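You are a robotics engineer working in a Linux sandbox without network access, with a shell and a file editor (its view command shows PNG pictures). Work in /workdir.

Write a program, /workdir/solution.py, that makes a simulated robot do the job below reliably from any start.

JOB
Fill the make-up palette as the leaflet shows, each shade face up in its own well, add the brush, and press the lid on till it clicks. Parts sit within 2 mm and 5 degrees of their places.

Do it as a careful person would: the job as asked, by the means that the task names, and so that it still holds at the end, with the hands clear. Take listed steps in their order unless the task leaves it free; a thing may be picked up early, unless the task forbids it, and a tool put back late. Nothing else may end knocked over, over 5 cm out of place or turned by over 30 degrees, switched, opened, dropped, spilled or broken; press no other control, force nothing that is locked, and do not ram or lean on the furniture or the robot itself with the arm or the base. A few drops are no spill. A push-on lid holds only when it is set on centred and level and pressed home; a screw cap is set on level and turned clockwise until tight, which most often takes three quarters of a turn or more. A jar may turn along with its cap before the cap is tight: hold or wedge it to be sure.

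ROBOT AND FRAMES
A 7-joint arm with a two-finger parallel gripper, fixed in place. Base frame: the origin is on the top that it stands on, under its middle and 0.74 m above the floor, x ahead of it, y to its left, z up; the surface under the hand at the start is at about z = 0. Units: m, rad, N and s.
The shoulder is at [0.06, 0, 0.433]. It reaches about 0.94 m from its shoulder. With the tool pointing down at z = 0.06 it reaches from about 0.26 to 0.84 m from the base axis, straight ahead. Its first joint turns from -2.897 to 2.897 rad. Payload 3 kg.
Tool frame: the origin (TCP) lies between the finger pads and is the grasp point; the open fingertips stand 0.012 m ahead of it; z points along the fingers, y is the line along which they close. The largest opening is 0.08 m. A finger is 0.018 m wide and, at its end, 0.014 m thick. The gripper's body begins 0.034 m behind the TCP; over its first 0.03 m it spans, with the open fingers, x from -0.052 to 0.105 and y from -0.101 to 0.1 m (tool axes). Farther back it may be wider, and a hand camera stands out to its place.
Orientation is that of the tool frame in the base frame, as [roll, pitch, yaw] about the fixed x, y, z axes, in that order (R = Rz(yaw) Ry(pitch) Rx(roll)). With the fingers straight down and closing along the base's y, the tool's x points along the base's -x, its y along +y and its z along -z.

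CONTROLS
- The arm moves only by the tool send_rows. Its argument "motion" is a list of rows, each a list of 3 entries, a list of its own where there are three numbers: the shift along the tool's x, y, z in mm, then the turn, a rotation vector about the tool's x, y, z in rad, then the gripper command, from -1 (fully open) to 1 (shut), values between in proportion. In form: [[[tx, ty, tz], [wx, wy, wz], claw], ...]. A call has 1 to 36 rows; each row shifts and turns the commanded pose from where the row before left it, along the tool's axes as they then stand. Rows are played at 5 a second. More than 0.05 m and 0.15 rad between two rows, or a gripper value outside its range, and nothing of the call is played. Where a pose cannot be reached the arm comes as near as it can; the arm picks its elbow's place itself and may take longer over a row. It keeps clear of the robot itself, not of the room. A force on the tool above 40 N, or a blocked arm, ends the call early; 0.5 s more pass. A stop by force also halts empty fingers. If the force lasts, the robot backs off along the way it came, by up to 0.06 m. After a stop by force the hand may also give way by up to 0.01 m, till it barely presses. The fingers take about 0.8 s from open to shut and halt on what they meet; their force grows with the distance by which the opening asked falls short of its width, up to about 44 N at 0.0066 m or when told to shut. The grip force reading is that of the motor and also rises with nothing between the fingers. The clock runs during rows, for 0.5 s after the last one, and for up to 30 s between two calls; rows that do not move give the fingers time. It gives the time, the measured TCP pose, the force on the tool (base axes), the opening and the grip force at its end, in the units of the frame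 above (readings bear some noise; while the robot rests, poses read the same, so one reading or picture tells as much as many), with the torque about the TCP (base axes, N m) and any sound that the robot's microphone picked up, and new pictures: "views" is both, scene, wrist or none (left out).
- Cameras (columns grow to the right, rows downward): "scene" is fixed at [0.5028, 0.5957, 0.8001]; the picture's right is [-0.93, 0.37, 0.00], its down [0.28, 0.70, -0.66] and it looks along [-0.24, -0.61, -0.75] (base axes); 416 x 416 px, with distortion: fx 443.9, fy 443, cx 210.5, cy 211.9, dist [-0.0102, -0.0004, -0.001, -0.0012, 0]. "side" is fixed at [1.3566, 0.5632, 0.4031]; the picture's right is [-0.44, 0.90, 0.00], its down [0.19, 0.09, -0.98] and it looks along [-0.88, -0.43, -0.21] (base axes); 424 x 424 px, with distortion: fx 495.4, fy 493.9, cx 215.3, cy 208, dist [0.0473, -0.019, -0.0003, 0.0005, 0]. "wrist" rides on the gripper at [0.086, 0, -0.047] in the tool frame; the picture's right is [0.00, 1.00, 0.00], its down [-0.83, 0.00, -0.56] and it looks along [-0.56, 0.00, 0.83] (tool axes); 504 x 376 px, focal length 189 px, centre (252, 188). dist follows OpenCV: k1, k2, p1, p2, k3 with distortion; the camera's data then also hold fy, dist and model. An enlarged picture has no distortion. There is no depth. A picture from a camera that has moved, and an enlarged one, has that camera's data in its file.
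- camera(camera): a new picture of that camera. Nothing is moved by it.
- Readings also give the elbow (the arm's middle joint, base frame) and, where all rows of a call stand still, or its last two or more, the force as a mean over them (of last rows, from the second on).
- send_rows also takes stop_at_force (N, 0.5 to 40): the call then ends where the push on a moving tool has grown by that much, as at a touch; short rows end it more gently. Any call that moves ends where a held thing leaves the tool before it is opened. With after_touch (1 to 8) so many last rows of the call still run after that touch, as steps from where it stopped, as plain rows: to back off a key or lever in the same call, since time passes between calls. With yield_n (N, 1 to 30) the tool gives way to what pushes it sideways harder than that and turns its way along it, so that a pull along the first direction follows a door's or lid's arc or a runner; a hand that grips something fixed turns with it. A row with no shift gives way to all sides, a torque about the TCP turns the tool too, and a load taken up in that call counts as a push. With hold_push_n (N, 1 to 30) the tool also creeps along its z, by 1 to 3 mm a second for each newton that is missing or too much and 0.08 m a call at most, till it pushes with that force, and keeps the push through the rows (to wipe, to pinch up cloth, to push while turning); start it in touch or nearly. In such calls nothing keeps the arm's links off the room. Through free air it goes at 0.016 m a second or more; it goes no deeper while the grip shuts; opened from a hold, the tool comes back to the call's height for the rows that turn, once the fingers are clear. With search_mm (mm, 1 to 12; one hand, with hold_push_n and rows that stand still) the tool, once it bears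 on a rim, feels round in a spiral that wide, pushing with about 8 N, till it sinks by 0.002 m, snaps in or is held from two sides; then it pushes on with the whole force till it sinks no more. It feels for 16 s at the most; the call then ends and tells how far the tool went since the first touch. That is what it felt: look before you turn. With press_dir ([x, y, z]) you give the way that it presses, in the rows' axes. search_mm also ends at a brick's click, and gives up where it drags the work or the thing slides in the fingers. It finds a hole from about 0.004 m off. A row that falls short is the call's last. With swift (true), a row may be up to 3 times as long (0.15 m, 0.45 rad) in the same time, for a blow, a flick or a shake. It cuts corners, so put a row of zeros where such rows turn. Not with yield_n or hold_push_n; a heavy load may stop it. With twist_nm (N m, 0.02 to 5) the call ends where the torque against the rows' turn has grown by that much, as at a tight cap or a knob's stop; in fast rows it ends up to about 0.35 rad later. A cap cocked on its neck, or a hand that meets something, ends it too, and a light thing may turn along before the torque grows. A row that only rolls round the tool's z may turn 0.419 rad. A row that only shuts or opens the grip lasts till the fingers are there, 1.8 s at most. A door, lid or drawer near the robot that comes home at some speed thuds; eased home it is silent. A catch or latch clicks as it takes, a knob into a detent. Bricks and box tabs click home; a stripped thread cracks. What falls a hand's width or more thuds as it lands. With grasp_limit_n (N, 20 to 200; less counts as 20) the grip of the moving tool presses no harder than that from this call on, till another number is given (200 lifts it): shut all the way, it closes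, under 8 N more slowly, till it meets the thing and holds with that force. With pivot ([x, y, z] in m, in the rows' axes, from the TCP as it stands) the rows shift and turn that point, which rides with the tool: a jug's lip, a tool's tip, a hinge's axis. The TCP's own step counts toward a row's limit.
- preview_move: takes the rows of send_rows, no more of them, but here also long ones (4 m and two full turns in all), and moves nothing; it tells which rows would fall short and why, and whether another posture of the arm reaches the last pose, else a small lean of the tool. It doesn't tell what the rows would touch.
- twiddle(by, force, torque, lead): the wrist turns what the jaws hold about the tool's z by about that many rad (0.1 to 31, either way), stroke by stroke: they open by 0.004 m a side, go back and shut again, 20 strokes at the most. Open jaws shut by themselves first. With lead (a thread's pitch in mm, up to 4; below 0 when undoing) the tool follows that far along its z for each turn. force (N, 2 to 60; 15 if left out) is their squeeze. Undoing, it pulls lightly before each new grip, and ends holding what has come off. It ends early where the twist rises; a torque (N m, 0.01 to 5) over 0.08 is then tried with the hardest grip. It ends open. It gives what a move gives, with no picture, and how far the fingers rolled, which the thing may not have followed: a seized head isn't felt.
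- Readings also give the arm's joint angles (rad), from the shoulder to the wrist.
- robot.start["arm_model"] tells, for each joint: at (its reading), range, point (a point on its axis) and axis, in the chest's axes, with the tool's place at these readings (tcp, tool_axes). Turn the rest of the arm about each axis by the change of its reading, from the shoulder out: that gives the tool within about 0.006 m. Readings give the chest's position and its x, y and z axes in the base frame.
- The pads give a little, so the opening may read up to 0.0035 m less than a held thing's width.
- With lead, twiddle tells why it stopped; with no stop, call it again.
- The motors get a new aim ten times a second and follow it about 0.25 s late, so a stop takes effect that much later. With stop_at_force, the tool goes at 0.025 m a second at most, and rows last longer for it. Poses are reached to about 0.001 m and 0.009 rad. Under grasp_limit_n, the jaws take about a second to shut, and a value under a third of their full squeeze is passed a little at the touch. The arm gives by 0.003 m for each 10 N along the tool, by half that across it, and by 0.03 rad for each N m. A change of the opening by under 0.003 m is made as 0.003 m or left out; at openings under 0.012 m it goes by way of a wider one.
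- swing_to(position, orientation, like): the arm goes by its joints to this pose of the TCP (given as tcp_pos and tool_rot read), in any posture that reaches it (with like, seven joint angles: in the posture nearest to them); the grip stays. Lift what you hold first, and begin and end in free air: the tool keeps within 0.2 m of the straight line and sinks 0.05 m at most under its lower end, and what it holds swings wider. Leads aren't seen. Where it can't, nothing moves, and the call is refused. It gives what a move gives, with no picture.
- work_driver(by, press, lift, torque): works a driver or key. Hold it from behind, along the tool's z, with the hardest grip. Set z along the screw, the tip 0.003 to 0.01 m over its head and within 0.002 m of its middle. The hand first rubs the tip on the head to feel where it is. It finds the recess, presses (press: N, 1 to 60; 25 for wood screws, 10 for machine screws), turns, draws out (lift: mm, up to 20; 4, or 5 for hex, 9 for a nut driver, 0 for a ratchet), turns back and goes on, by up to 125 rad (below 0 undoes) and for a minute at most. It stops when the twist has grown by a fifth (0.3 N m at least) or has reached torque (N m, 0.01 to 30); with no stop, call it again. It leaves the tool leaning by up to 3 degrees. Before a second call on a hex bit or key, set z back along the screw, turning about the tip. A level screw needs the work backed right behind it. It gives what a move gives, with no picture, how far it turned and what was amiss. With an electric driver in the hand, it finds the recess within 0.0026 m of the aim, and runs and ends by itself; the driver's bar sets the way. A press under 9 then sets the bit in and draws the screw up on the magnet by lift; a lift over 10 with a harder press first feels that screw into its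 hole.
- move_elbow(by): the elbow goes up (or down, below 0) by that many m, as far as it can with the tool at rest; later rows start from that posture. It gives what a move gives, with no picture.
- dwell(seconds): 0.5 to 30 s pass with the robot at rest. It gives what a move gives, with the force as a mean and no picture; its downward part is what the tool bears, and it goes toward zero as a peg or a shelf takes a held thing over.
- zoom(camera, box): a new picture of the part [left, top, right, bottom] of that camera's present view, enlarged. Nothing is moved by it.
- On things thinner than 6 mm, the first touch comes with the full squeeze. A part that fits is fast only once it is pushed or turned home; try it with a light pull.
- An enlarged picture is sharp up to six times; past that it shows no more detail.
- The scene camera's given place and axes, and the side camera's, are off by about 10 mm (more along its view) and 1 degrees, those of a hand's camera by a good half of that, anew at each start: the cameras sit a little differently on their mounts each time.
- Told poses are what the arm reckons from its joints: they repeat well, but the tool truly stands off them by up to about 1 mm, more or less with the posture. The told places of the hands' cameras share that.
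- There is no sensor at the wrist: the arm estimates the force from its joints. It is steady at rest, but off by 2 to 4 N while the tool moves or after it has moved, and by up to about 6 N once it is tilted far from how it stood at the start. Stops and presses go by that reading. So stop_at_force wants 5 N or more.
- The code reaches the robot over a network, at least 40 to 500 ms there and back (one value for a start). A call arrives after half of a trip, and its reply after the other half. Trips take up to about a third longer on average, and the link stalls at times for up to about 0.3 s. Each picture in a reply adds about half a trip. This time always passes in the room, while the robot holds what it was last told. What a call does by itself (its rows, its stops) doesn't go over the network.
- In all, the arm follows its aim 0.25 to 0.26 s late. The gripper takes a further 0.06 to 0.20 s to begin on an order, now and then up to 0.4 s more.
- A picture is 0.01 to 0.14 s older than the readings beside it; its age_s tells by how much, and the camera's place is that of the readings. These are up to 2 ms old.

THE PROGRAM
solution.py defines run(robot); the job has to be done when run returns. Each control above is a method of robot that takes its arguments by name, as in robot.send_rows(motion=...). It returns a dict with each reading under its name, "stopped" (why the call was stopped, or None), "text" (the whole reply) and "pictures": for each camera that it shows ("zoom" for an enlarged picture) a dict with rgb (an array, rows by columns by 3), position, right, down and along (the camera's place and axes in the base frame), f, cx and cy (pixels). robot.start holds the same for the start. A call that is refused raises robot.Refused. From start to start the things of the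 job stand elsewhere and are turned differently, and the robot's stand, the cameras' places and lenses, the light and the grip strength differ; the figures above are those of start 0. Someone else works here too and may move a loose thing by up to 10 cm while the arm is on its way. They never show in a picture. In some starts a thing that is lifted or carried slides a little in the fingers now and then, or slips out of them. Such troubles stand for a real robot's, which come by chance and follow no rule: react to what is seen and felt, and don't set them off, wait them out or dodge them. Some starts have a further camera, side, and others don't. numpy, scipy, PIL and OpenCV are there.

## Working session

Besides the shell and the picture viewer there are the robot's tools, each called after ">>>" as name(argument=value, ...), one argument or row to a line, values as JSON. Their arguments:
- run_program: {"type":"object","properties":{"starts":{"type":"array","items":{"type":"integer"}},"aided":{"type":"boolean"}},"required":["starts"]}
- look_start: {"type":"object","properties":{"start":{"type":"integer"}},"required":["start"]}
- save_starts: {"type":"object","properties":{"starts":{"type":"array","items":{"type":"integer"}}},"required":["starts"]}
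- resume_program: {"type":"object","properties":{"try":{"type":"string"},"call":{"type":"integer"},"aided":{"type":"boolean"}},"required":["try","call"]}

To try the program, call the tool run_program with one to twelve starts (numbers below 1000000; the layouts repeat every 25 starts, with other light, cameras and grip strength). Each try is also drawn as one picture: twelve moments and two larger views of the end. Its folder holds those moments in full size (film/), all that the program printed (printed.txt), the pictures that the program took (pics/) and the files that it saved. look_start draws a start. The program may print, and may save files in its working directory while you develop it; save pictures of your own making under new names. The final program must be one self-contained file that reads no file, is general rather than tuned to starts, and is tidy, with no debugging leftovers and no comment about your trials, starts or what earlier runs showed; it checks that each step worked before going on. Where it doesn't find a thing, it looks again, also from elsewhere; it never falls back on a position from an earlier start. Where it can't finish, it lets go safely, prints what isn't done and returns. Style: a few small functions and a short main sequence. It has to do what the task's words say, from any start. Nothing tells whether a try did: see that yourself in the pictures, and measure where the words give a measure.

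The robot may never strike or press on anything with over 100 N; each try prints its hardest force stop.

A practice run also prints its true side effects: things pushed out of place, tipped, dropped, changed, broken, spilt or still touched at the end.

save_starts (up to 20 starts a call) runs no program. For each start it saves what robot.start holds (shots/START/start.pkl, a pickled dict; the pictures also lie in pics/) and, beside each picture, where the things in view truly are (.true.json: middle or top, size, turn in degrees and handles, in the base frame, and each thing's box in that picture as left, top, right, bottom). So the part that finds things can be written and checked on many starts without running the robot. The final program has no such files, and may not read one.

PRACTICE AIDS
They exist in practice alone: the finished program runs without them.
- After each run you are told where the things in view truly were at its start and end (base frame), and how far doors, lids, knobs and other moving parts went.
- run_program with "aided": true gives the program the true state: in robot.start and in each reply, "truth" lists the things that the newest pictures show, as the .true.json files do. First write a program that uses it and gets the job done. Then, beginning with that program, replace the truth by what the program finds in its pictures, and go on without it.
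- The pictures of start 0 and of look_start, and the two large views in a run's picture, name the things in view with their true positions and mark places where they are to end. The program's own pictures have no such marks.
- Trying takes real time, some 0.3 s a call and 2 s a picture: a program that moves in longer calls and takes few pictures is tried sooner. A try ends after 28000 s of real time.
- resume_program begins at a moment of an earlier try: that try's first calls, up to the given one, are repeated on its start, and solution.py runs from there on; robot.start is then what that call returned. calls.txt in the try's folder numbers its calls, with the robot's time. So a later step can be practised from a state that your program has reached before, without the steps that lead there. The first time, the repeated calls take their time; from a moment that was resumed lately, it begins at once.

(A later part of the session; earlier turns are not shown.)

View /workdir/tmp/m.png

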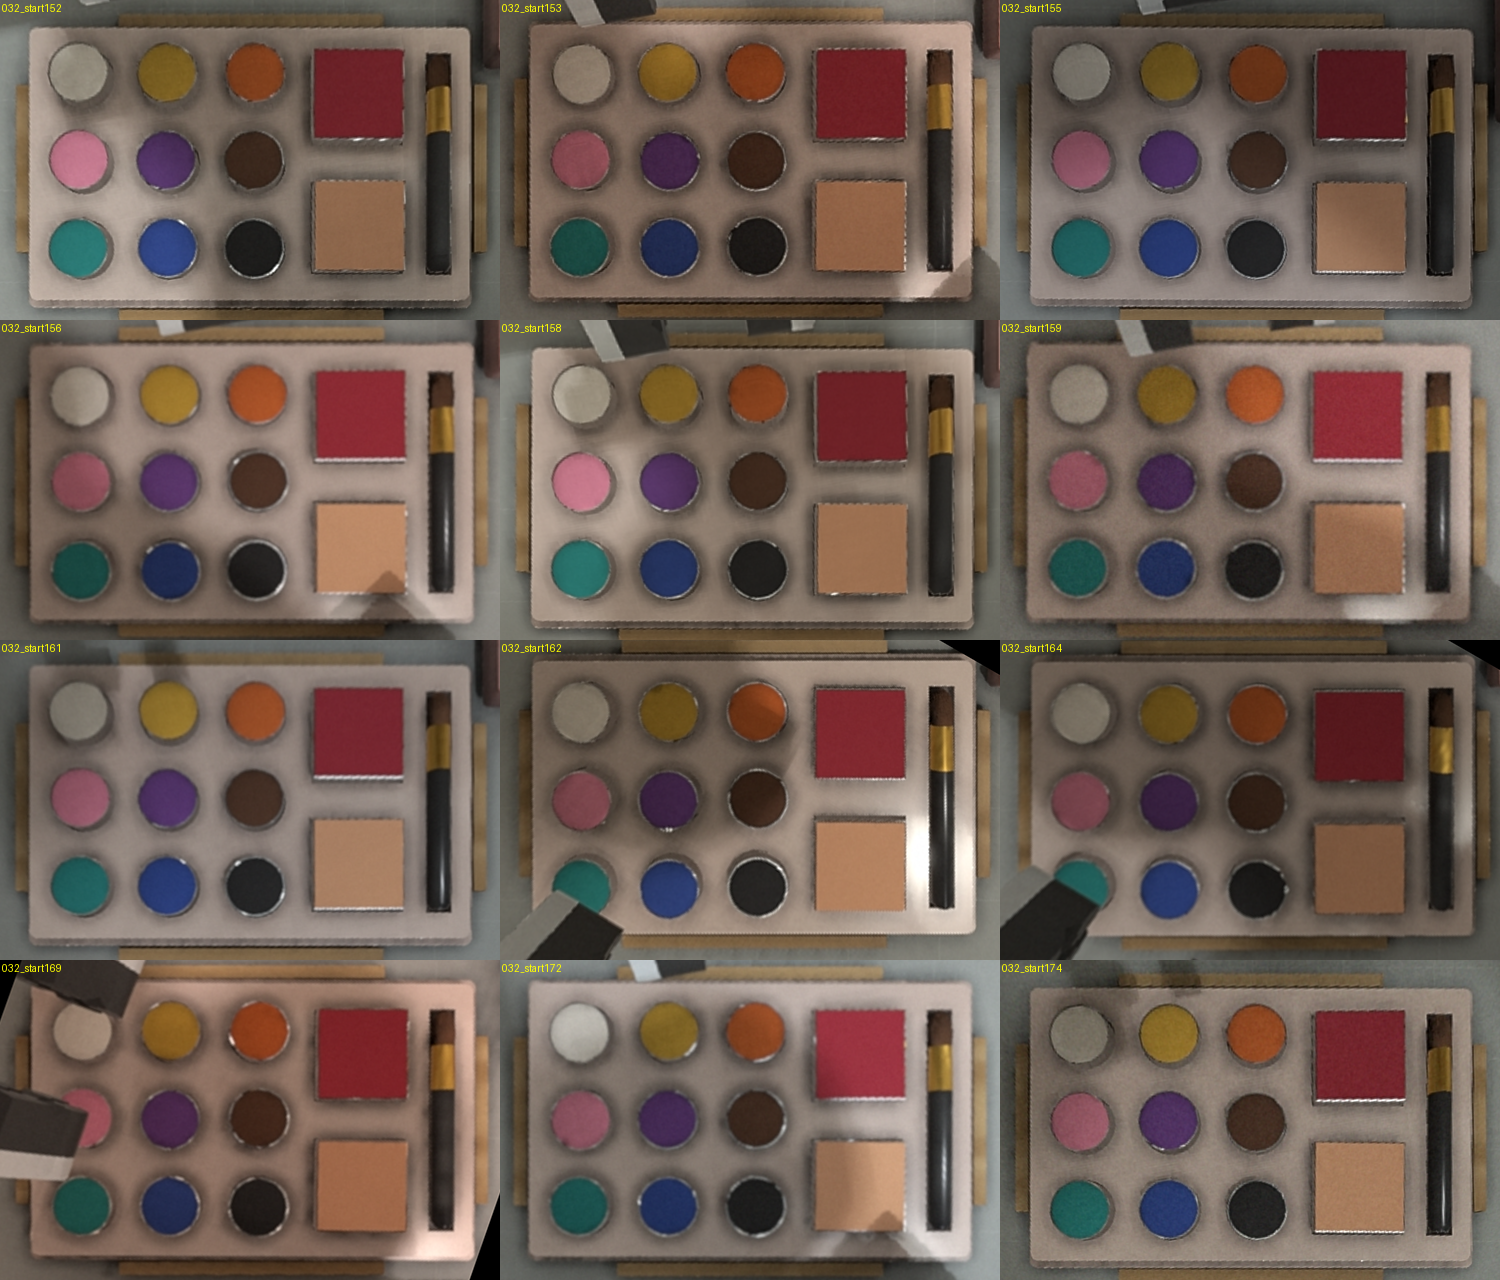

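```bash
cd /workdir && python3 final.py && python3 -m py_compile solution.py && grep -n "log(\|log_\|open(\|pickle\|truth\|TODO\|debug\|trial\|start [0-9]" solution.py | grep -v "np.log\|log_colour"; echo ---; grep -n "#" solution.py | cut -c1-150; echo ---; sed -n '/^# -* the job/,$p' solution.py
```

```text
1706 lines
unused []
undefined []
unused local match {'score'}
long function fit 34
long function calibrate 31
---
26:# The work place.
31:# The leaflet's steps in their order, each with the middle of its well.
41:# The robot, in its base frame, and its hand, in the tool frame.
50:# ---------------------------------------------------------------- geometry
191:# ---------------------------------------------------------------- pictures
267:# ---------------------------------------------------------------- the arm
409:# ---------------------------------------------------------------- finding outlines in pictures
410:# An outline is a function of the eye's place in a thing's own frame. It gives the points of the
411:# edges that are seen from there and their directions, with the plainer side of each on its left.
521:# ---------------------------------------------------------------- the parts
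523:FERRULE = np.array([0.0148, 0.0373])  # where it begins and ends along the brush
524:PAN_FACE, BLUSHER_FACE = (0.0142, 0.0053), (0.02225, 0.0053)  # half the width, and the height over the middle
578:    shades: dict     # its names, each with the log ratios red / green and blue / green, against the case's
580:    solids: list     # the first is what the fingers take
581:    turns: range     # the turns, in degrees, that leave it as it is
582:    grips: list      # where the hand may take it: from which direction, in degrees, and how far off its middle
583:    bite: float      # how much of its height the pads must cover
584:    seat: float      # its height in its place
585:    lies: list       # the ways in which it may lie
586:    span: float      # how wide a picture of it has to be
633:    name: object = None  # None while its face is hidden
646:# ---------------------------------------------------------------- moving clear of things
648:# The table, the board, the case, the guides round the case and the rests on the board.
664:# The hand's body, its camera and its flange, with a margin, and sections of a finger (z, half width, thickness).
717:        self.held = None  # the part in the hand, with its pose in the tool frame
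718:        self.failed = []  # tool poses that did not work
719:        self.case_shift = Pose(np.zeros(3))  # the case has some play between its guides
850:# ---------------------------------------------------------------- finding the case
887:        picture.in_the_way = []  # Until the camera is calibrated, the case may seem to lie under the board.
940:# ---------------------------------------------------------------- finding the parts
947:CLOSING_IN = np.array([3, 3, 2, 1, 0.7])  # the reaches of a fit, in steps
1145:# ---------------------------------------------------------------- choosing how to grip
1146:# A hold is the pose of a part in the tool frame.
1149:RELEASE = 0.005  # how much wider than a part the fingers open to leave it in its well
1324:# ---------------------------------------------------------------- taking and placing
1326:TOUCH = 7  # N
1409:    if held.name in BLUSHERS:  # Its wall mirrors the case, so it is known by its coloured face alone.
1506:    if lowered.tilt > 0.09:  # One side has caught on the rim, so the part lies farther that way than was thought.
1616:# ---------------------------------------------------------------- the job
---
# ---------------------------------------------------------------- the job

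def locate(room, name):
    """The part of that name or, while there is none, one of its kind that lies with its face hidden."""
    kind = next(kind for kind in KINDS if name in kind.shades)
    return room.named(name) or next((part for part in room.parts if part.kind is kind and not part.name), None)


def is_done(room, name):
    return bool(room.named(name) and room.named(name).placed)


def recover(room, name, failures):
    """Looks for a part that has left the fingers; starts afresh with one that keeps failing."""
    held = room.held
    if held and not still_held(room):
        lost = room.arm.pose(held.pose.p)
        let_go(room, 0.03)
        search_around(room, held.kind, lost)
    elif held and failures % 2 == 0:
        set_down(room)
    elif not held and failures % 3 == 0 and locate(room, name):
        look_again(room, locate(room, name))


def advance(room, name):
    """Does the next thing that brings a part nearer to its place."""
    if not room.held:
        part = locate(room, name)
        if has_fallen_in(room, part):
            return leave_in(room, part)
        take(room, part)
    if room.held.name == name and way_in(room, room.held, room.held.pose)[1]:
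        return put_in(room)
    return set_down(room)


def place(room, name):
    """Brings one part into its place, with a new grip where the first one will not do."""
    failures = 0
    for _ in range(16):
        if not (room.held or locate(room, name)):
            search_everywhere(room)
            if not locate(room, name):
                raise Trouble(f"the {name} was not found")
        try:
            advance(room, name)
        except (Trouble, room.arm.robot.Refused) as why:
            print(f"{name}: {why}")
            failures += 1
            with suppress(Trouble):
                recover(room, name, failures)
        if is_done(room, name):
            return
    raise Trouble(f"the {name} could not be placed")


def check_palette(room):
    """Looks over the filled palette and puts right what no longer sits in its well."""
    picture = room.look(CASE_TOP * UP, 0.22, 0.27, lambda direction: abs(from_overhead(direction) - 0.3))
    room.case_shift = seen_case(room, picture)
    for name in PLAN:
        try:
            confirm(room, room.named(name), picture)
        except Trouble:
            place(room, name)


def clear_hands(room):
    """Leaves what is still held on what lies below it and takes the hand away."""
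    if room.held:
        room.arm.go(raised(room.arm.pose, -0.3), 0.005, stop_at_force=TOUCH)
        let_go(room, room.arm.opening + 0.012)
    room.arm.go(raised(room.arm.pose, 0.08))


def run(robot):
    room = Room(robot)
    try:
        find_case(room)
        search_everywhere(room)
        for name in PLAN:
            place(room, name)
        check_palette(room)
        place(room, "lid")
    except (Trouble, robot.Refused) as why:
        print(f"Stopped, because {why}.")
    clear_hands(room)
    left = [name for name in (*PLAN, "lid") if not is_done(room, name)]
    print(f"Not done: {', '.join(left)}." if left else "The palette is filled and its lid has clicked on.")
```

```bash
cd /workdir && for d in runs/02[4-6]* runs/03[12]*; do grep -q "^== lid" $d/log.txt || continue; echo -n "${d#runs/} "; tac $d/log.txt | awk '/opened/{exit} {print}' | tac | grep "confirm\|seated\|shade\|inspect" | sed 's/^ *//' | cut -c1-62 | uniq | tr '\n' '|' | cut -c1-200; done
```

```text
024_start12 confirm 0.6317|shade lid [0.1608, -0.6915, -0.4577] -0.0316|seated lid [0.421, 0.0242, -0.1953] 0.3569|
024_start19 confirm 0.8817|shade lid [0.1667, -0.6856, -0.6811] -0.3455|seated lid [0.2, -0.7969, -0.5277] 0.3748|
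024_start20 confirm 0.7418|shade lid [0.159, -0.6895, -0.5201] 0.0564|seated lid [0.3605, 0.3561, -0.3472] 0.5987|
024_start21 confirm 0.717|shade lid [0.1729, -0.7328, -0.7081] -0.0736|seated lid [0.5523, -0.1282, -0.3467] 0.3083|
024_start22 confirm 0.8607|shade lid [0.163, -0.7061, -0.8229] -0.4487|seated lid [-0.213, 0.1526, 0.1241] 0.101|
024_start23 confirm 0.8136|shade lid [0.1816, -0.7234, -0.7854] -0.3043|seated lid [-0.6888, -0.4757, -0.1092] 0.1966|
025_start109 confirm 0.8262|shade lid [0.1666, -0.7009, -0.7415] -0.3948|seated lid [-0.4855, -0.0271, 0.0745] 0.1028|
025_start22 confirm 0.864|shade lid [0.1807, -0.7215, -0.82] -0.3316|seated lid [-0.2049, 0.1689, 0.0907] 0.3201|
025_start25 confirm 0.8794|shade lid [0.1742, -0.7283, -0.6472] -0.3765|seated lid [0.2126, -0.4111, -0.3013] 0.358|
025_start29 confirm 0.8111|shade lid [0.1613, -0.7159, -0.6299] -0.0286|seated lid [0.0048, 0.0245, 0.0293] 0.1412|
025_start33 confirm 0.739|shade lid [0.185, -0.7224, -0.4808] -0.1696|seated lid [-0.2307, 0.169, 0.2336] 0.3517|
025_start51 confirm 0.7231|shade lid [0.1531, -0.6723, -0.49] -0.0536|seated lid [0.128, 0.0981, -0.1129] 0.3854|
026_start105 confirm 0.7126|shade lid [0.1596, -0.6907, -0.5306] 0.0088|seated lid [0.2999, 0.6504, -0.2308] 0.4239|
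026_start106 confirm 0.8205|shade lid [0.1785, -0.7333, -0.8907] -0.4981|seated lid [-0.3648, -0.2684, -0.0663] 0.1322|
026_start107 confirm 0.7|shade lid [0.1536, -0.6724, -0.5667] -0.3028|seated lid [0.0304, -0.5071, -0.1027] 0.1666|
026_start110 confirm 0.7546|shade lid [0.185, -0.728, -0.616] -0.1918|seated lid [0.2505, -0.7482, -0.3839] 0.4538|
026_start111 confirm 0.7526|shade lid [0.2008, -0.7563, -0.8108] -0.2539|seated lid [0.0052, -0.144, -0.0025] 0.5987|
026_start113 confirm 0.751|shade lid [0.1776, -0.7147, -0.5989] -0.1359|seated lid [0.0724, -0.2435, -0.1716] 0.5461|
026_start27 confirm 0.7749|shade lid [0.1898, -0.7259, -0.625] -0.2338|seated lid [0.4081, 0.0829, -0.1253] 0.4443|
026_start47 confirm 0.7601|shade lid [0.1775, -0.7281, -0.8995] -0.3878|seated lid [-0.3968, 0.6699, 0.2797] 0.2799|
026_start49 confirm 0.7165|shade lid [0.1645, -0.699, -0.5669] 0.0352|seated lid [0.4369, 0.1414, -0.342] 0.8428|
031_start108 confirm 0.7703|shade lid [0.1708, -0.6953, -0.4804] -0.0838|seated lid [0.1674, -0.197, -0.1799] 0.4822|
031_start112 confirm 0.6366|shade lid [0.1592, -0.7064, -0.5607] -0.0135|seated lid [0.4884, 0.4385, -0.348] 1.4897|
031_start114 confirm 0.7811|shade lid [0.1885, -0.7502, -0.5582] -0.2161|seated lid [-0.0501, -0.2057, -0.0873] 0.413|
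031_start115 confirm 0.6914|shade lid [0.1598, -0.7078, -0.6393] 0.0111|seated lid [-0.0575, 0.6437, -0.0304] 1.1267|
031_start116 confirm 0.705|shade lid [0.1936, -0.7547, -0.6082] -0.148|seated lid [0.5138, -0.2102, -0.2916] 0.2996|
031_start117 confirm 0.7691|shade lid [0.1766, -0.7346, -0.8457] -0.3866|seated lid [-0.0483, -0.3749, -0.1426] 0.3178|
031_start118 confirm 0.7044|shade lid [0.1623, -0.7057, -0.5642] -0.0075|seated lid [-0.0491, 0.6241, 0.0013] 0.6524|
031_start119 confirm 0.7995|shade lid [0.1357, -0.6681, -0.7318] -0.5066|seated lid [0.0187, -0.1479, -0.0372] 0.2957|
031_start120 confirm 0.7248|shade lid [0.1594, -0.6731, -0.375] -0.0099|seated lid [0.0398, 0.6472, -0.0551] 0.0163|
031_start121 confirm 0.6743|shade lid [0.1762, -0.713, -0.8058] -0.1542|seated lid [0.0826, 0.117, -0.0462] 0.3447|
031_start123 confirm 0.8604|shade lid [0.1592, -0.6884, -0.6427] -0.3378|seated lid [-0.1801, -0.2449, -0.1633] 0.1546|
031_start128 confirm 0.7936|shade lid [0.1811, -0.7272, -0.7492] -0.3933|seated lid [0.2999, -0.2484, -0.2346] 0.369|
032_start152 confirm 0.8159|shade lid [0.1533, -0.6686, -0.3153] -0.011|seated lid [0.3322, -0.2978, -0.3365] 0.3604|
032_start153 confirm 0.8354|shade lid [0.1623, -0.7034, -0.7271] -0.3739|seated lid [-0.2029, -0.3673, -0.1782] 0.1431|
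032_start155 confirm 0.8007|shade lid [0.1833, -0.7333, -0.6604] -0.1845|seated lid [-0.092, 0.0171, -0.0072] 0.082|
032_start156 confirm 0.6524|shade lid [0.185, -0.7147, -0.7347] -0.3164|seated lid [-0.2173, -0.0916, 0.0143] 0.3071|
032_start158 confirm 0.7694|shade lid [0.1955, -0.7218, -0.5409] -0.1582|seated lid [0.0003, -0.2315, -0.129] 0.5555|
032_start159 confirm 0.8194|shade lid [0.1621, -0.7003, -0.6086] -0.3893|seated lid [0.1031, -0.1626, -0.0402] 0.4353|
032_start161 confirm 0.5959|shade lid [0.1641, -0.6845, -0.4713] 0.0353|seated lid [0.272, 0.3396, -0.2839] 0.4619|
032_start162 confirm 0.7295|shade lid [0.1596, -0.6969, -0.6441] 0.0074|seated lid [0.0401, 0.7337, -0.0387] 0.3007|
032_start164 confirm 0.6963|shade lid [0.1828, -0.7314, -0.5773] -0.1897|seated lid [-0.2742, -0.2406, -0.051] 0.5329|
032_start169 confirm 0.7516|shade lid [0.1675, -0.7229, -0.7525] -0.4108|seated lid [-0.0449, -0.411, -0.1613] 0.6626|
032_start172 confirm 0.7475|shade lid [0.1308, -0.6436, -0.5992] -0.3935|seated lid [0.5589, -0.0702, -0.0823] 0.5853|
032_start174 confirm 0.7043|shade lid [0.1864, -0.7551, -0.9294] -0.1577|seated lid [-0.5982, -0.3168, -0.0434] 0.435|
```

```bash
cd /workdir && cp solution.py tmp/final_v1.py && md5sum solution.py
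```

```text
e0ab31dfb9d70d5a431a722867f23e79  solution.py
```

>>> run_program(
  starts=[200,201,204,207,210,213,215,216,217,218,220,221],
)

```text
start 200: the program ran to its end; ended at 709 s after 444 calls; force stops 0; side effects: none; picture: runs/033_start200/film.png
truly, at the start (base frame, m): white eyeshadow pan middle [0.447, 0.25, 0.024], turned 131.0 degrees; gold eyeshadow pan middle [0.485, -0.027, 0.024], turned 139.0 degrees; orange eyeshadow pan middle [0.256, 0.12, 0.006], turned -126.0 degrees; pink eyeshadow pan middle [0.501, 0.115, 0.024], turned 178.0 degrees; purple eyeshadow pan middle [0.398, 0.224, 0.014], turned -144.0 degrees; brown eyeshadow pan middle [0.21, 0.052, 0.006], turned -156.0 degrees; teal eyeshadow pan middle [0.452, 0.176, 0.024], turned -177.0 degrees; blue eyeshadow pan middle [0.532, 0.182, 0.024], turned 114.0 degrees; black eyeshadow pan middle [0.567, 0.007, 0.024], turned -105.0 degrees; berry blusher pan middle [0.05, -0.22, 0.023], turned -137.0 degrees; peach blusher pan middle [0.107, -0.163, 0.023], turned -134.0 degrees; small eyeshadow brush middle [0.447, -0.168, 0.024], turned -128.0 degrees; clear palette lid middle [0.214, -0.346, 0.036], turned -135.0 degrees; empty palette case middle [0.294, -0.082, 0.025], turned -135.0 degrees; palette work board middle [0.322, -0.11, 0.013], turned -135.0 degrees; purple pyjama shorts middle [0.69, 0.351, 0.034], its own corners (two of the hem, then the upper outer ends) [[0.665, 0.39, 0.001], [0.58, 0.293, 0.001], [0.654, 0.219, 0.006], [0.777, 0.306, 0.002]], the middle of its top edge [0.651, 0.283, 0.001], 18% lying open
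truly, at the end (base frame, m): white eyeshadow pan middle [0.386, -0.055, 0.033], turned 90.0 degrees; gold eyeshadow pan middle [0.355, -0.086, 0.033], turned 126.0 degrees; orange eyeshadow pan middle [0.324, -0.116, 0.033], turned 175.0 degrees; pink eyeshadow pan middle [0.354, -0.023, 0.033], turned 120.0 degrees; purple eyeshadow pan middle [0.324, -0.053, 0.033], turned 79.0 degrees; brown eyeshadow pan middle [0.292, -0.085, 0.033], turned 139.0 degrees; teal eyeshadow pan middle [0.323, 0.009, 0.033], turned -164.0 degrees; blue eyeshadow pan middle [0.292, -0.022, 0.033], turned 39.0 degrees; black eyeshadow pan middle [0.262, -0.054, 0.033], turned -170.0 degrees; berry blusher pan middle [0.279, -0.145, 0.032], turned -45.0 degrees; peach blusher pan middle [0.232, -0.098, 0.032], turned -135.0 degrees; small eyeshadow brush middle [0.227, -0.152, 0.033], turned -45.0 degrees; clear palette lid middle [0.295, -0.083, 0.044], turned -135.0 degrees; empty palette case middle [0.295, -0.083, 0.025], turned -135.0 degrees; palette work board middle [0.322, -0.11, 0.013], turned -135.0 degrees; palette leaflet middle [0.524, -0.312, 0.133], turned -135.0 degrees
orange: the arm was stopped on its way (stopped in row 8: the held thing left the tool; the commanded pose is now the measured one)
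The palette is filled and its lid has clicked on.

start 201: the program ran to its end; ended at 714 s after 460 calls; force stops 0; side effects: none; picture: runs/033_start201/film.png
truly, at the start (base frame, m): white eyeshadow pan middle [0.664, -0.118, 0.006], turned 66.0 degrees; gold eyeshadow pan middle [0.601, -0.357, 0.024], turned 55.0 degrees; orange eyeshadow pan middle [0.494, -0.151, 0.024], turned 6.0 degrees; pink eyeshadow pan middle [0.729, -0.422, 0.024], turned -152.0 degrees; purple eyeshadow pan middle [0.611, -0.25, 0.024], turned 106.0 degrees; brown eyeshadow pan middle [0.575, -0.123, 0.014], turned -46.0 degrees; teal eyeshadow pan middle [0.467, -0.097, 0.006], turned -145.0 degrees; blue eyeshadow pan middle [0.694, -0.259, 0.024], turned 98.0 degrees; black eyeshadow pan middle [0.632, -0.423, 0.024], turned 159.0 degrees; berry blusher pan middle [0.13, -0.191, 0.023], turned 178.0 degrees; peach blusher pan middle [0.21, -0.191, 0.023], turned -179.0 degrees; small eyeshadow brush middle [0.509, -0.411, 0.024], turned 133.0 degrees; clear palette lid middle [0.157, -0.396, 0.036], turned 180.0 degrees; empty palette case middle [0.4, -0.266, 0.025], turned 180.0 degrees; palette work board middle [0.4, -0.306, 0.013], turned 180.0 degrees; palette leaflet middle [0.4, -0.591, 0.133], turned 180.0 degrees
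truly, at the end (base frame, m): white eyeshadow pan middle [0.485, -0.311, 0.033], turned -9.0 degrees; gold eyeshadow pan middle [0.441, -0.311, 0.033], turned 54.0 degrees; orange eyeshadow pan middle [0.398, -0.311, 0.033], turned -30.0 degrees; pink eyeshadow pan middle [0.485, -0.267, 0.033], turned -120.0 degrees; purple eyeshadow pan middle [0.442, -0.267, 0.033], turned 126.0 degrees; brown eyeshadow pan middle [0.398, -0.267, 0.033], turned -106.0 degrees; teal eyeshadow pan middle [0.486, -0.223, 0.033], turned -151.0 degrees; blue eyeshadow pan middle [0.442, -0.222, 0.033], turned 116.0 degrees; black eyeshadow pan middle [0.398, -0.223, 0.033], turned -168.0 degrees; berry blusher pan middle [0.346, -0.299, 0.032], turned -90.0 degrees; peach blusher pan middle [0.345, -0.234, 0.032], turned 179.0 degrees; small eyeshadow brush middle [0.304, -0.268, 0.033], turned -90.0 degrees; clear palette lid middle [0.401, -0.267, 0.044], turned 180.0 degrees; empty palette case middle [0.401, -0.267, 0.025], turned 180.0 degrees; palette work board middle [0.4, -0.306, 0.013], turned 180.0 degrees; palette leaflet middle [0.4, -0.591, 0.133], turned 180.0 degrees
peach: it slipped out of the fingers
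lid: it did not go into its place
The palette is filled and its lid has clicked on.

start 204: the program ran to its end; ended at 662 s after 433 calls; force stops 0; side effects: none; picture: runs/033_start204/film.png
truly, at the start (base frame, m): white eyeshadow pan middle [0.47, -0.096, 0.006], turned 137.0 degrees; gold eyeshadow pan middle [0.553, -0.342, 0.024], turned -34.0 degrees; orange eyeshadow pan middle [0.625, -0.117, 0.006], turned -53.0 degrees; pink eyeshadow pan middle [0.745, -0.31, 0.024], turned -156.0 degrees; purple eyeshadow pan middle [0.581, -0.181, 0.024], turned -172.0 degrees; brown eyeshadow pan middle [0.774, -0.17, 0.015], turned -136.0 degrees; teal eyeshadow pan middle [0.696, -0.126, 0.015], turned -73.0 degrees; blue eyeshadow pan middle [0.395, -0.148, 0.024], turned -100.0 degrees; black eyeshadow pan middle [0.627, -0.363, 0.024], turned 9.0 degrees; berry blusher pan middle [0.13, -0.191, 0.023], turned 178.0 degrees; peach blusher pan middle [0.21, -0.191, 0.023], turned -179.0 degrees; small eyeshadow brush middle [0.5, -0.425, 0.024], turned -14.0 degrees; clear palette lid middle [0.109, -0.346, 0.036], turned -164.0 degrees; empty palette case middle [0.4, -0.266, 0.025], turned 180.0 degrees; palette work board middle [0.4, -0.306, 0.013], turned 180.0 degrees
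truly, at the end (base frame, m): white eyeshadow pan middle [0.484, -0.31, 0.033], turned 117.0 degrees; gold eyeshadow pan middle [0.44, -0.31, 0.033], turned -35.0 degrees; orange eyeshadow pan middle [0.396, -0.31, 0.033], turned -99.0 degrees; pink eyeshadow pan middle [0.485, -0.266, 0.033], turned -140.0 degrees; purple eyeshadow pan middle [0.44, -0.266, 0.033], turned -159.0 degrees; brown eyeshadow pan middle [0.397, -0.266, 0.033], turned -64.0 degrees; teal eyeshadow pan middle [0.485, -0.222, 0.033], turned -131.0 degrees; blue eyeshadow pan middle [0.44, -0.222, 0.033], turned -145.0 degrees; black eyeshadow pan middle [0.396, -0.222, 0.033], turned 40.0 degrees; berry blusher pan middle [0.344, -0.299, 0.032], turned -90.0 degrees; peach blusher pan middle [0.344, -0.233, 0.032], turned 180.0 degrees; small eyeshadow brush middle [0.303, -0.266, 0.033], turned -90.0 degrees; clear palette lid middle [0.399, -0.266, 0.044], turned 180.0 degrees; empty palette case middle [0.399, -0.266, 0.025], turned 180.0 degrees; palette work board middle [0.4, -0.306, 0.013], turned 180.0 degrees; palette leaflet middle [0.4, -0.591, 0.133], turned 180.0 degrees
orange: it was no longer where it had been seen
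blue: the arm was stopped on its way (stopped in row 3: the held thing left the tool; the commanded pose is now the measured one)
The palette is filled and its lid has clicked on.

start 207: the program ran to its end; ended at 694 s after 426 calls; force stops 0; side effects: none; picture: runs/033_start207/film.png
truly, at the start (base frame, m): white eyeshadow pan middle [0.498, 0.139, 0.024], turned -109.0 degrees; gold eyeshadow pan middle [0.25, -0.305, 0.024], turned 170.0 degrees; orange eyeshadow pan middle [0.347, 0.073, 0.024], turned 86.0 degrees; pink eyeshadow pan middle [0.51, 0.041, 0.024], turned -21.0 degrees; purple eyeshadow pan middle [0.327, 0.148, 0.015], turned -59.0 degrees; brown eyeshadow pan middle [0.443, 0.231, 0.015], turned 135.0 degrees; teal eyeshadow pan middle [0.382, 0.002, 0.024], turned -141.0 degrees; blue eyeshadow pan middle [0.199, 0.05, 0.006], turned -31.0 degrees; black eyeshadow pan middle [0.617, 0.056, 0.014], turned 119.0 degrees; berry blusher pan middle [0.015, -0.255, 0.023], turned -137.0 degrees; peach blusher pan middle [0.071, -0.199, 0.023], turned -134.0 degrees; small eyeshadow brush middle [0.39, -0.154, 0.024], turned -142.0 degrees; clear palette lid middle [0.124, -0.404, 0.036], turned -138.0 degrees; palette leaflet middle [0.55, -0.299, 0.133], turned -135.0 degrees; empty palette case middle [0.259, -0.117, 0.025], turned -135.0 degrees; palette work board middle [0.287, -0.146, 0.013], turned -135.0 degrees
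truly, at the end (base frame, m): white eyeshadow pan middle [0.35, -0.09, 0.033], turned -144.0 degrees; gold eyeshadow pan middle [0.319, -0.121, 0.033], turned -155.0 degrees; orange eyeshadow pan middle [0.288, -0.152, 0.033], turned 43.0 degrees; pink eyeshadow pan middle [0.319, -0.059, 0.033], turned -61.0 degrees; purple eyeshadow pan middle [0.288, -0.089, 0.033], turned -97.0 degrees; brown eyeshadow pan middle [0.257, -0.121, 0.033], turned -1.0 degrees; teal eyeshadow pan middle [0.288, -0.027, 0.033], turned 167.0 degrees; blue eyeshadow pan middle [0.256, -0.058, 0.033], turned -6.0 degrees; black eyeshadow pan middle [0.226, -0.09, 0.033], turned -130.0 degrees; berry blusher pan middle [0.243, -0.181, 0.032], turned -45.0 degrees; peach blusher pan middle [0.196, -0.134, 0.032], turned -45.0 degrees; small eyeshadow brush middle [0.191, -0.188, 0.033], turned -45.0 degrees; clear palette lid middle [0.259, -0.118, 0.044], turned -135.0 degrees; empty palette case middle [0.259, -0.118, 0.025], turned -135.0 degrees; palette work board middle [0.287, -0.146, 0.013], turned -135.0 degrees; palette leaflet middle [0.55, -0.299, 0.133], turned -135.0 degrees
blue: the hand met something on its way down
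The palette is filled and its lid has clicked on.

start 210: the program ran to its end; ended at 648 s after 384 calls; force stops 0; side effects: none; picture: runs/033_start210/film.png
truly, at the start (base frame, m): white eyeshadow pan middle [0.501, 0.123, 0.024], turned -46.0 degrees; gold eyeshadow pan middle [0.551, -0.056, 0.024], turned 112.0 degrees; orange eyeshadow pan middle [0.314, 0.157, 0.006], turned -172.0 degrees; pink eyeshadow pan middle [0.636, 0.122, 0.024], turned -3.0 degrees; purple eyeshadow pan middle [0.547, 0.174, 0.024], turned 57.0 degrees; brown eyeshadow pan middle [0.373, 0.198, 0.014], turned -50.0 degrees; teal eyeshadow pan middle [0.416, 0.108, 0.024], turned -38.0 degrees; blue eyeshadow pan middle [0.288, 0.073, 0.024], turned 128.0 degrees; black eyeshadow pan middle [0.633, 0.035, 0.024], turned 23.0 degrees; berry blusher pan middle [0.086, -0.185, 0.023], turned -137.0 degrees; peach blusher pan middle [0.238, 0.032, 0.023], turned 45.0 degrees; small eyeshadow brush middle [0.491, -0.099, 0.024], turned 95.0 degrees; clear palette lid middle [0.25, -0.31, 0.036], turned -135.0 degrees; palette leaflet middle [0.598, -0.249, 0.133], turned -135.0 degrees; palette work board middle [0.358, -0.075, 0.013], turned -135.0 degrees; empty palette case middle [0.33, -0.047, 0.025], turned -135.0 degrees
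truly, at the end (base frame, m): white eyeshadow pan middle [0.421, -0.018, 0.033], turned -64.0 degrees; gold eyeshadow pan middle [0.389, -0.049, 0.033], turned 110.0 degrees; orange eyeshadow pan middle [0.359, -0.08, 0.033], turned 95.0 degrees; pink eyeshadow pan middle [0.39, 0.013, 0.033], turned 22.0 degrees; purple eyeshadow pan middle [0.359, -0.018, 0.033], turned -19.0 degrees; brown eyeshadow pan middle [0.329, -0.049, 0.033], turned -178.0 degrees; teal eyeshadow pan middle [0.359, 0.044, 0.033], turned -18.0 degrees; blue eyeshadow pan middle [0.328, 0.013, 0.033], turned 111.0 degrees; black eyeshadow pan middle [0.296, -0.018, 0.033], turned -27.0 degrees; berry blusher pan middle [0.315, -0.109, 0.032], turned -44.0 degrees; peach blusher pan middle [0.268, -0.063, 0.032], turned 135.0 degrees; small eyeshadow brush middle [0.262, -0.116, 0.033], turned -45.0 degrees; clear palette lid middle [0.33, -0.047, 0.044], turned -135.0 degrees; empty palette case middle [0.33, -0.047, 0.025], turned -135.0 degrees; palette work board middle [0.358, -0.075, 0.013], turned -135.0 degrees; palette leaflet middle [0.598, -0.249, 0.133], turned -135.0 degrees
purple: the fingers did not close on it as they should
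The palette is filled and its lid has clicked on.

start 213: the program ran to its end; ended at 605 s after 424 calls; force stops 0; side effects: none; picture: runs/033_start213/film.png
truly, at the start (base frame, m): white eyeshadow pan middle [0.477, 0.144, 0.024], turned -166.0 degrees; gold eyeshadow pan middle [0.549, 0.016, 0.024], turned -149.0 degrees; orange eyeshadow pan middle [0.513, 0.345, 0.006], turned 159.0 degrees; pink eyeshadow pan middle [0.702, 0.157, 0.024], turned 166.0 degrees; purple eyeshadow pan middle [0.404, 0.259, 0.006], turned -9.0 degrees; brown eyeshadow pan middle [0.476, 0.304, 0.015], turned 43.0 degrees; teal eyeshadow pan middle [0.501, 0.211, 0.024], turned -60.0 degrees; blue eyeshadow pan middle [0.561, 0.248, 0.024], turned 96.0 degrees; black eyeshadow pan middle [0.596, 0.09, 0.024], turned 15.0 degrees; berry blusher pan middle [0.267, 0.064, 0.023], turned -50.0 degrees; peach blusher pan middle [0.178, -0.093, 0.023], turned -134.0 degrees; small eyeshadow brush middle [0.564, -0.09, 0.024], turned -121.0 degrees; clear palette lid middle [0.285, -0.275, 0.036], turned -135.0 degrees; palette leaflet middle [0.595, -0.241, 0.133], turned -135.0 degrees; palette work board middle [0.393, -0.039, 0.013], turned -135.0 degrees; empty palette case middle [0.365, -0.011, 0.025], turned -135.0 degrees
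truly, at the end (base frame, m): white eyeshadow pan middle [0.455, 0.017, 0.033], turned 177.0 degrees; gold eyeshadow pan middle [0.425, -0.014, 0.033], turned -151.0 degrees; orange eyeshadow pan middle [0.393, -0.046, 0.033], turned 93.0 degrees; pink eyeshadow pan middle [0.425, 0.049, 0.033], turned -172.0 degrees; purple eyeshadow pan middle [0.394, 0.016, 0.033], turned -26.0 degrees; brown eyeshadow pan middle [0.362, -0.015, 0.033], turned -16.0 degrees; teal eyeshadow pan middle [0.393, 0.079, 0.033], turned -40.0 degrees; blue eyeshadow pan middle [0.362, 0.047, 0.033], turned 110.0 degrees; black eyeshadow pan middle [0.332, 0.017, 0.033], turned 44.0 degrees; berry blusher pan middle [0.349, -0.075, 0.032], turned -135.0 degrees; peach blusher pan middle [0.302, -0.028, 0.032], turned -45.0 degrees; small eyeshadow brush middle [0.297, -0.081, 0.033], turned -46.0 degrees; clear palette lid middle [0.365, -0.012, 0.044], turned -135.0 degrees; empty palette case middle [0.365, -0.012, 0.025], turned -135.0 degrees; palette work board middle [0.393, -0.039, 0.013], turned -135.0 degrees; palette leaflet middle [0.595, -0.241, 0.133], turned -135.0 degrees
purple: it did not go into its place
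brown: the arm was stopped on its way (stopped in row 6: the held thing left the tool; the commanded pose is now the measured one)
peach: there was no way to its place
The palette is filled and its lid has clicked on.

start 215: the program ran to its end; ended at 718 s after 502 calls; force stops 0; side effects: none; picture: runs/033_start215/film.png
truly, at the start (base frame, m): white eyeshadow pan middle [0.087, 0.593, 0.006], turned -129.0 degrees; gold eyeshadow pan middle [0.431, 0.49, 0.024], turned -167.0 degrees; orange eyeshadow pan middle [0.202, 0.644, 0.024], turned -19.0 degrees; pink eyeshadow pan middle [0.449, 0.669, 0.024], turned 153.0 degrees; purple eyeshadow pan middle [0.118, 0.654, 0.006], turned 21.0 degrees; brown eyeshadow pan middle [0.147, 0.513, 0.024], turned 84.0 degrees; teal eyeshadow pan middle [0.254, 0.778, 0.014], turned -144.0 degrees; blue eyeshadow pan middle [0.127, 0.71, 0.015], turned 134.0 degrees; black eyeshadow pan middle [0.41, 0.747, 0.024], turned 97.0 degrees; berry blusher pan middle [0.191, 0.13, 0.023], turned -92.0 degrees; peach blusher pan middle [0.191, 0.21, 0.023], turned -89.0 degrees; small eyeshadow brush middle [0.38, 0.584, 0.024], turned 128.0 degrees; clear palette lid middle [0.396, 0.157, 0.036], turned -90.0 degrees; empty palette case middle [0.266, 0.4, 0.025], turned -90.0 degrees; palette work board middle [0.306, 0.4, 0.013], turned -90.0 degrees
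truly, at the end (base frame, m): white eyeshadow pan middle [0.311, 0.485, 0.033], turned -151.0 degrees; gold eyeshadow pan middle [0.311, 0.44, 0.033], turned -147.0 degrees; orange eyeshadow pan middle [0.311, 0.396, 0.033], turned -36.0 degrees; pink eyeshadow pan middle [0.267, 0.484, 0.033], turned -106.0 degrees; purple eyeshadow pan middle [0.267, 0.44, 0.033], turned 11.0 degrees; brown eyeshadow pan middle [0.267, 0.396, 0.033], turned 89.0 degrees; teal eyeshadow pan middle [0.223, 0.485, 0.033], turned -102.0 degrees; blue eyeshadow pan middle [0.223, 0.44, 0.033], turned 98.0 degrees; black eyeshadow pan middle [0.223, 0.397, 0.033], turned 148.0 degrees; berry blusher pan middle [0.3, 0.344, 0.032], turned 0.0 degrees; peach blusher pan middle [0.233, 0.344, 0.032], turned -180.0 degrees; small eyeshadow brush middle [0.267, 0.302, 0.033], turned 0.0 degrees; clear palette lid middle [0.267, 0.399, 0.044], turned -90.0 degrees; empty palette case middle [0.267, 0.399, 0.025], turned -90.0 degrees; palette work board middle [0.306, 0.4, 0.013], turned -90.0 degrees; palette leaflet middle [0.591, 0.4, 0.133], turned -90.0 degrees
purple: the fingers did not close on it as they should
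brown: it slipped out of the fingers
lid: it did not go into its place
The palette is filled and its lid has clicked on.

start 216: the program ran to its end; ended at 635 s after 372 calls; force stops 0; side effects: none; picture: runs/033_start216/film.png
truly, at the start (base frame, m): white eyeshadow pan middle [0.663, -0.162, 0.024], turned -118.0 degrees; gold eyeshadow pan middle [0.183, -0.406, 0.024], turned 41.0 degrees; orange eyeshadow pan middle [0.623, -0.242, 0.024], turned -157.0 degrees; pink eyeshadow pan middle [0.532, -0.312, 0.024], turned 114.0 degrees; purple eyeshadow pan middle [0.518, -0.137, 0.024], turned -141.0 degrees; brown eyeshadow pan middle [0.578, -0.103, 0.006], turned 64.0 degrees; teal eyeshadow pan middle [0.42, -0.094, 0.006], turned 127.0 degrees; blue eyeshadow pan middle [0.629, -0.104, 0.006], turned -85.0 degrees; black eyeshadow pan middle [0.602, -0.392, 0.024], turned 95.0 degrees; berry blusher pan middle [0.03, -0.191, 0.023], turned 178.0 degrees; peach blusher pan middle [0.11, -0.191, 0.023], turned -179.0 degrees; small eyeshadow brush middle [0.49, -0.397, 0.024], turned -170.0 degrees; clear palette lid middle [-0.008, -0.436, 0.033], turned 87.0 degrees; empty palette case middle [0.3, -0.266, 0.025], turned 180.0 degrees; palette work board middle [0.3, -0.306, 0.013], turned 180.0 degrees; palette leaflet middle [0.3, -0.591, 0.133], turned 180.0 degrees
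truly, at the end (base frame, m): white eyeshadow pan middle [0.385, -0.31, 0.033], turned -147.0 degrees; gold eyeshadow pan middle [0.341, -0.311, 0.033], turned 72.0 degrees; orange eyeshadow pan middle [0.297, -0.31, 0.033], turned 167.0 degrees; pink eyeshadow pan middle [0.385, -0.267, 0.033], turned 144.0 degrees; purple eyeshadow pan middle [0.341, -0.267, 0.033], turned -133.0 degrees; brown eyeshadow pan middle [0.298, -0.267, 0.033], turned 44.0 degrees; teal eyeshadow pan middle [0.385, -0.223, 0.033], turned 140.0 degrees; blue eyeshadow pan middle [0.341, -0.223, 0.033], turned -108.0 degrees; black eyeshadow pan middle [0.297, -0.223, 0.033], turned 130.0 degrees; berry blusher pan middle [0.245, -0.3, 0.032], turned -90.0 degrees; peach blusher pan middle [0.245, -0.234, 0.032], turned -90.0 degrees; small eyeshadow brush middle [0.203, -0.268, 0.033], turned -90.0 degrees; clear palette lid middle [0.3, -0.267, 0.044], turned -180.0 degrees; empty palette case middle [0.3, -0.267, 0.025], turned -180.0 degrees; palette work board middle [0.3, -0.306, 0.013], turned 180.0 degrees; palette leaflet middle [0.3, -0.591, 0.133], turned 180.0 degrees
The palette is filled and its lid has clicked on.

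start 217: the program ran to its end; ended at 892 s after 497 calls; force stops 0; side effects: none; picture: runs/033_start217/film.png
truly, at the start (base frame, m): white eyeshadow pan middle [0.28, 0.102, 0.015], turned -20.0 degrees; gold eyeshadow pan middle [0.489, -0.067, 0.024], turned -175.0 degrees; orange eyeshadow pan middle [0.321, 0.142, 0.015], turned 142.0 degrees; pink eyeshadow pan middle [0.535, 0.106, 0.024], turned -148.0 degrees; purple eyeshadow pan middle [0.328, 0.052, 0.024], turned 28.0 degrees; brown eyeshadow pan middle [0.443, 0.132, 0.024], turned -46.0 degrees; teal eyeshadow pan middle [0.369, 0.223, 0.005], turned -162.0 degrees; blue eyeshadow pan middle [0.187, 0.05, 0.006], turned -50.0 degrees; black eyeshadow pan middle [0.552, -0.019, 0.024], turned 51.0 degrees; berry blusher pan middle [0.015, -0.255, 0.023], turned -137.0 degrees; peach blusher pan middle [0.071, -0.199, 0.023], turned -134.0 degrees; small eyeshadow brush middle [0.4, -0.218, 0.024], turned -149.0 degrees; clear palette lid middle [0.114, -0.395, 0.036], turned -134.0 degrees; purple pyjama shorts middle [0.654, 0.316, 0.034], its own corners (two of the hem, then the upper outer ends) [[0.63, 0.355, 0.001], [0.544, 0.257, 0.001], [0.619, 0.184, 0.006], [0.742, 0.271, 0.002]], the middle of its top edge [0.615, 0.248, 0.001], 18% lying open
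truly, at the end (base frame, m): white eyeshadow pan middle [0.349, -0.088, 0.033], turned -141.0 degrees; gold eyeshadow pan middle [0.319, -0.12, 0.033], turned 173.0 degrees; orange eyeshadow pan middle [0.287, -0.151, 0.033], turned 61.0 degrees; pink eyeshadow pan middle [0.319, -0.058, 0.033], turned 163.0 degrees; purple eyeshadow pan middle [0.287, -0.088, 0.033], turned -22.0 degrees; brown eyeshadow pan middle [0.256, -0.12, 0.033], turned -133.0 degrees; teal eyeshadow pan middle [0.287, -0.026, 0.033], turned -25.0 degrees; blue eyeshadow pan middle [0.256, -0.057, 0.033], turned -60.0 degrees; black eyeshadow pan middle [0.224, -0.089, 0.033], turned -4.0 degrees; berry blusher pan middle [0.242, -0.18, 0.032], turned -45.0 degrees; peach blusher pan middle [0.196, -0.133, 0.032], turned -45.0 degrees; small eyeshadow brush middle [0.191, -0.187, 0.033], turned -45.0 degrees; clear palette lid middle [0.258, -0.118, 0.044], turned -135.0 degrees; empty palette case middle [0.258, -0.118, 0.025], turned -135.0 degrees; palette work board middle [0.287, -0.146, 0.013], turned -135.0 degrees; palette leaflet middle [0.489, -0.347, 0.133], turned -135.0 degrees
white: there was no way to its place
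blue: the hand met something on its way down
lid: it was no longer where it had been seen
The palette is filled and its lid has clicked on.

start 218: the program ran to its end; ended at 650 s after 382 calls; force stops 0; side effects: none; picture: runs/033_start218/film.png
truly, at the start (base frame, m): white eyeshadow pan middle [0.139, 0.502, 0.024], turned 179.0 degrees; gold eyeshadow pan middle [0.416, 0.621, 0.024], turned 115.0 degrees; orange eyeshadow pan middle [0.164, 0.777, 0.014], turned 103.0 degrees; pink eyeshadow pan middle [0.363, 0.752, 0.024], turned 128.0 degrees; purple eyeshadow pan middle [0.203, 0.574, 0.024], turned 52.0 degrees; brown eyeshadow pan middle [0.151, 0.568, 0.024], turned -98.0 degrees; teal eyeshadow pan middle [0.112, 0.685, 0.006], turned -10.0 degrees; blue eyeshadow pan middle [0.23, 0.71, 0.024], turned -75.0 degrees; black eyeshadow pan middle [0.421, 0.731, 0.024], turned 145.0 degrees; berry blusher pan middle [0.191, 0.13, 0.023], turned -92.0 degrees; peach blusher pan middle [0.089, 0.44, 0.005], turned 87.0 degrees; small eyeshadow brush middle [0.414, 0.537, 0.024], turned 37.0 degrees; clear palette lid middle [0.396, 0.157, 0.036], turned -90.0 degrees; palette leaflet middle [0.592, 0.366, 0.133], turned -90.0 degrees; palette work board middle [0.306, 0.4, 0.013], turned -90.0 degrees; empty palette case middle [0.266, 0.4, 0.025], turned -90.0 degrees
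truly, at the end (base frame, m): white eyeshadow pan middle [0.31, 0.484, 0.033], turned 166.0 degrees; gold eyeshadow pan middle [0.31, 0.44, 0.033], turned 122.0 degrees; orange eyeshadow pan middle [0.31, 0.396, 0.033], turned 109.0 degrees; pink eyeshadow pan middle [0.266, 0.484, 0.033], turned 178.0 degrees; purple eyeshadow pan middle [0.266, 0.44, 0.033], turned 46.0 degrees; brown eyeshadow pan middle [0.266, 0.396, 0.033], turned -94.0 degrees; teal eyeshadow pan middle [0.222, 0.485, 0.033], turned -45.0 degrees; blue eyeshadow pan middle [0.222, 0.441, 0.033], turned -71.0 degrees; black eyeshadow pan middle [0.222, 0.396, 0.033], turned -159.0 degrees; berry blusher pan middle [0.298, 0.344, 0.032], turned 0.0 degrees; peach blusher pan middle [0.232, 0.345, 0.032], turned 0.0 degrees; small eyeshadow brush middle [0.266, 0.302, 0.033], turned 0.0 degrees; clear palette lid middle [0.266, 0.4, 0.044], turned -90.0 degrees; empty palette case middle [0.266, 0.4, 0.025], turned -90.0 degrees; palette work board middle [0.306, 0.4, 0.013], turned -90.0 degrees; palette leaflet middle [0.592, 0.366, 0.133], turned -90.0 degrees
The palette is filled and its lid has clicked on.

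start 220: the program ran to its end; ended at 685 s after 486 calls; force stops 0; side effects: none; picture: runs/033_start220/film.png
truly, at the start (base frame, m): white eyeshadow pan middle [0.774, -0.23, 0.015], turned -18.0 degrees; gold eyeshadow pan middle [0.5, -0.398, 0.024], turned -63.0 degrees; orange eyeshadow pan middle [0.749, -0.168, 0.024], turned 129.0 degrees; pink eyeshadow pan middle [0.739, -0.334, 0.024], turned -22.0 degrees; purple eyeshadow pan middle [0.631, -0.107, 0.006], turned -84.0 degrees; brown eyeshadow pan middle [0.617, -0.237, 0.024], turned -115.0 degrees; teal eyeshadow pan middle [0.445, -0.113, 0.006], turned -18.0 degrees; blue eyeshadow pan middle [0.684, -0.125, 0.014], turned -32.0 degrees; black eyeshadow pan middle [0.715, -0.386, 0.024], turned 93.0 degrees; berry blusher pan middle [0.13, -0.191, 0.023], turned 178.0 degrees; peach blusher pan middle [0.21, -0.191, 0.023], turned -179.0 degrees; small eyeshadow brush middle [0.342, -0.424, 0.024], turned 119.0 degrees; clear palette lid middle [0.157, -0.396, 0.036], turned 180.0 degrees; empty palette case middle [0.4, -0.266, 0.025], turned 180.0 degrees; palette work board middle [0.4, -0.306, 0.013], turned 180.0 degrees
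truly, at the end (base frame, m): white eyeshadow pan middle [0.485, -0.31, 0.033], turned -15.0 degrees; gold eyeshadow pan middle [0.44, -0.311, 0.033], turned -52.0 degrees; orange eyeshadow pan middle [0.396, -0.311, 0.033], turned 100.0 degrees; pink eyeshadow pan middle [0.484, -0.267, 0.033], turned 0.0 degrees; purple eyeshadow pan middle [0.441, -0.266, 0.033], turned -113.0 degrees; brown eyeshadow pan middle [0.396, -0.267, 0.033], turned -96.0 degrees; teal eyeshadow pan middle [0.484, -0.223, 0.033], turned -63.0 degrees; blue eyeshadow pan middle [0.441, -0.223, 0.033], turned -135.0 degrees; black eyeshadow pan middle [0.396, -0.223, 0.033], turned 121.0 degrees; berry blusher pan middle [0.344, -0.3, 0.032], turned -89.0 degrees; peach blusher pan middle [0.344, -0.233, 0.032], turned -180.0 degrees; small eyeshadow brush middle [0.302, -0.268, 0.033], turned -90.0 degrees; clear palette lid middle [0.399, -0.267, 0.044], turned 180.0 degrees; empty palette case middle [0.399, -0.267, 0.025], turned 180.0 degrees; palette work board middle [0.4, -0.306, 0.013], turned 180.0 degrees; palette leaflet middle [0.415, -0.596, 0.133], turned -179.0 degrees
teal: it did not go into its place
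teal: it did not go into its place
blue: the arm was stopped on its way (stopped in row 16: the held thing left the tool; the commanded pose is now the measured one)
lid: it did not go into its place
The palette is filled and its lid has clicked on.

start 221: the program ran to its end; ended at 635 s after 402 calls; force stops 0; side effects: none; picture: runs/033_start221/film.png
truly, at the start (base frame, m): white eyeshadow pan middle [0.726, -0.089, 0.006], turned 6.0 degrees; gold eyeshadow pan middle [0.563, -0.462, 0.024], turned -111.0 degrees; orange eyeshadow pan middle [0.467, -0.096, 0.005], turned -82.0 degrees; pink eyeshadow pan middle [0.759, -0.347, 0.024], turned -30.0 degrees; purple eyeshadow pan middle [0.388, -0.14, 0.024], turned -123.0 degrees; brown eyeshadow pan middle [0.614, -0.21, 0.024], turned 11.0 degrees; teal eyeshadow pan middle [0.518, -0.124, 0.014], turned -82.0 degrees; blue eyeshadow pan middle [0.602, -0.086, 0.006], turned 25.0 degrees; black eyeshadow pan middle [0.644, -0.378, 0.024], turned -116.0 degrees; berry blusher pan middle [0.13, -0.191, 0.023], turned 178.0 degrees; peach blusher pan middle [0.21, -0.191, 0.023], turned -179.0 degrees; small eyeshadow brush middle [0.541, -0.387, 0.024], turned -24.0 degrees; clear palette lid middle [0.122, -0.345, 0.036], turned 21.0 degrees; empty palette case middle [0.4, -0.266, 0.025], turned 180.0 degrees; palette work board middle [0.4, -0.306, 0.013], turned 180.0 degrees; palette leaflet middle [0.403, -0.6, 0.133], turned 180.0 degrees
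truly, at the end (base frame, m): white eyeshadow pan middle [0.486, -0.31, 0.033], turned -17.0 degrees; gold eyeshadow pan middle [0.442, -0.31, 0.033], turned -34.0 degrees; orange eyeshadow pan middle [0.398, -0.31, 0.033], turned -152.0 degrees; pink eyeshadow pan middle [0.486, -0.266, 0.033], turned 34.0 degrees; purple eyeshadow pan middle [0.441, -0.267, 0.033], turned -104.0 degrees; brown eyeshadow pan middle [0.397, -0.266, 0.033], turned 24.0 degrees; teal eyeshadow pan middle [0.486, -0.222, 0.033], turned -134.0 degrees; blue eyeshadow pan middle [0.441, -0.222, 0.033], turned 27.0 degrees; black eyeshadow pan middle [0.398, -0.222, 0.033], turned -90.0 degrees; berry blusher pan middle [0.346, -0.299, 0.032], turned -90.0 degrees; peach blusher pan middle [0.346, -0.233, 0.032], turned -90.0 degrees; small eyeshadow brush middle [0.304, -0.266, 0.033], turned -90.0 degrees; clear palette lid middle [0.401, -0.266, 0.044], turned 0.0 degrees; empty palette case middle [0.401, -0.266, 0.025], turned 180.0 degrees; palette work board middle [0.4, -0.306, 0.013], turned 180.0 degrees; palette leaflet middle [0.403, -0.6, 0.133], turned 180.0 degrees
The palette is filled and its lid has clicked on.
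```

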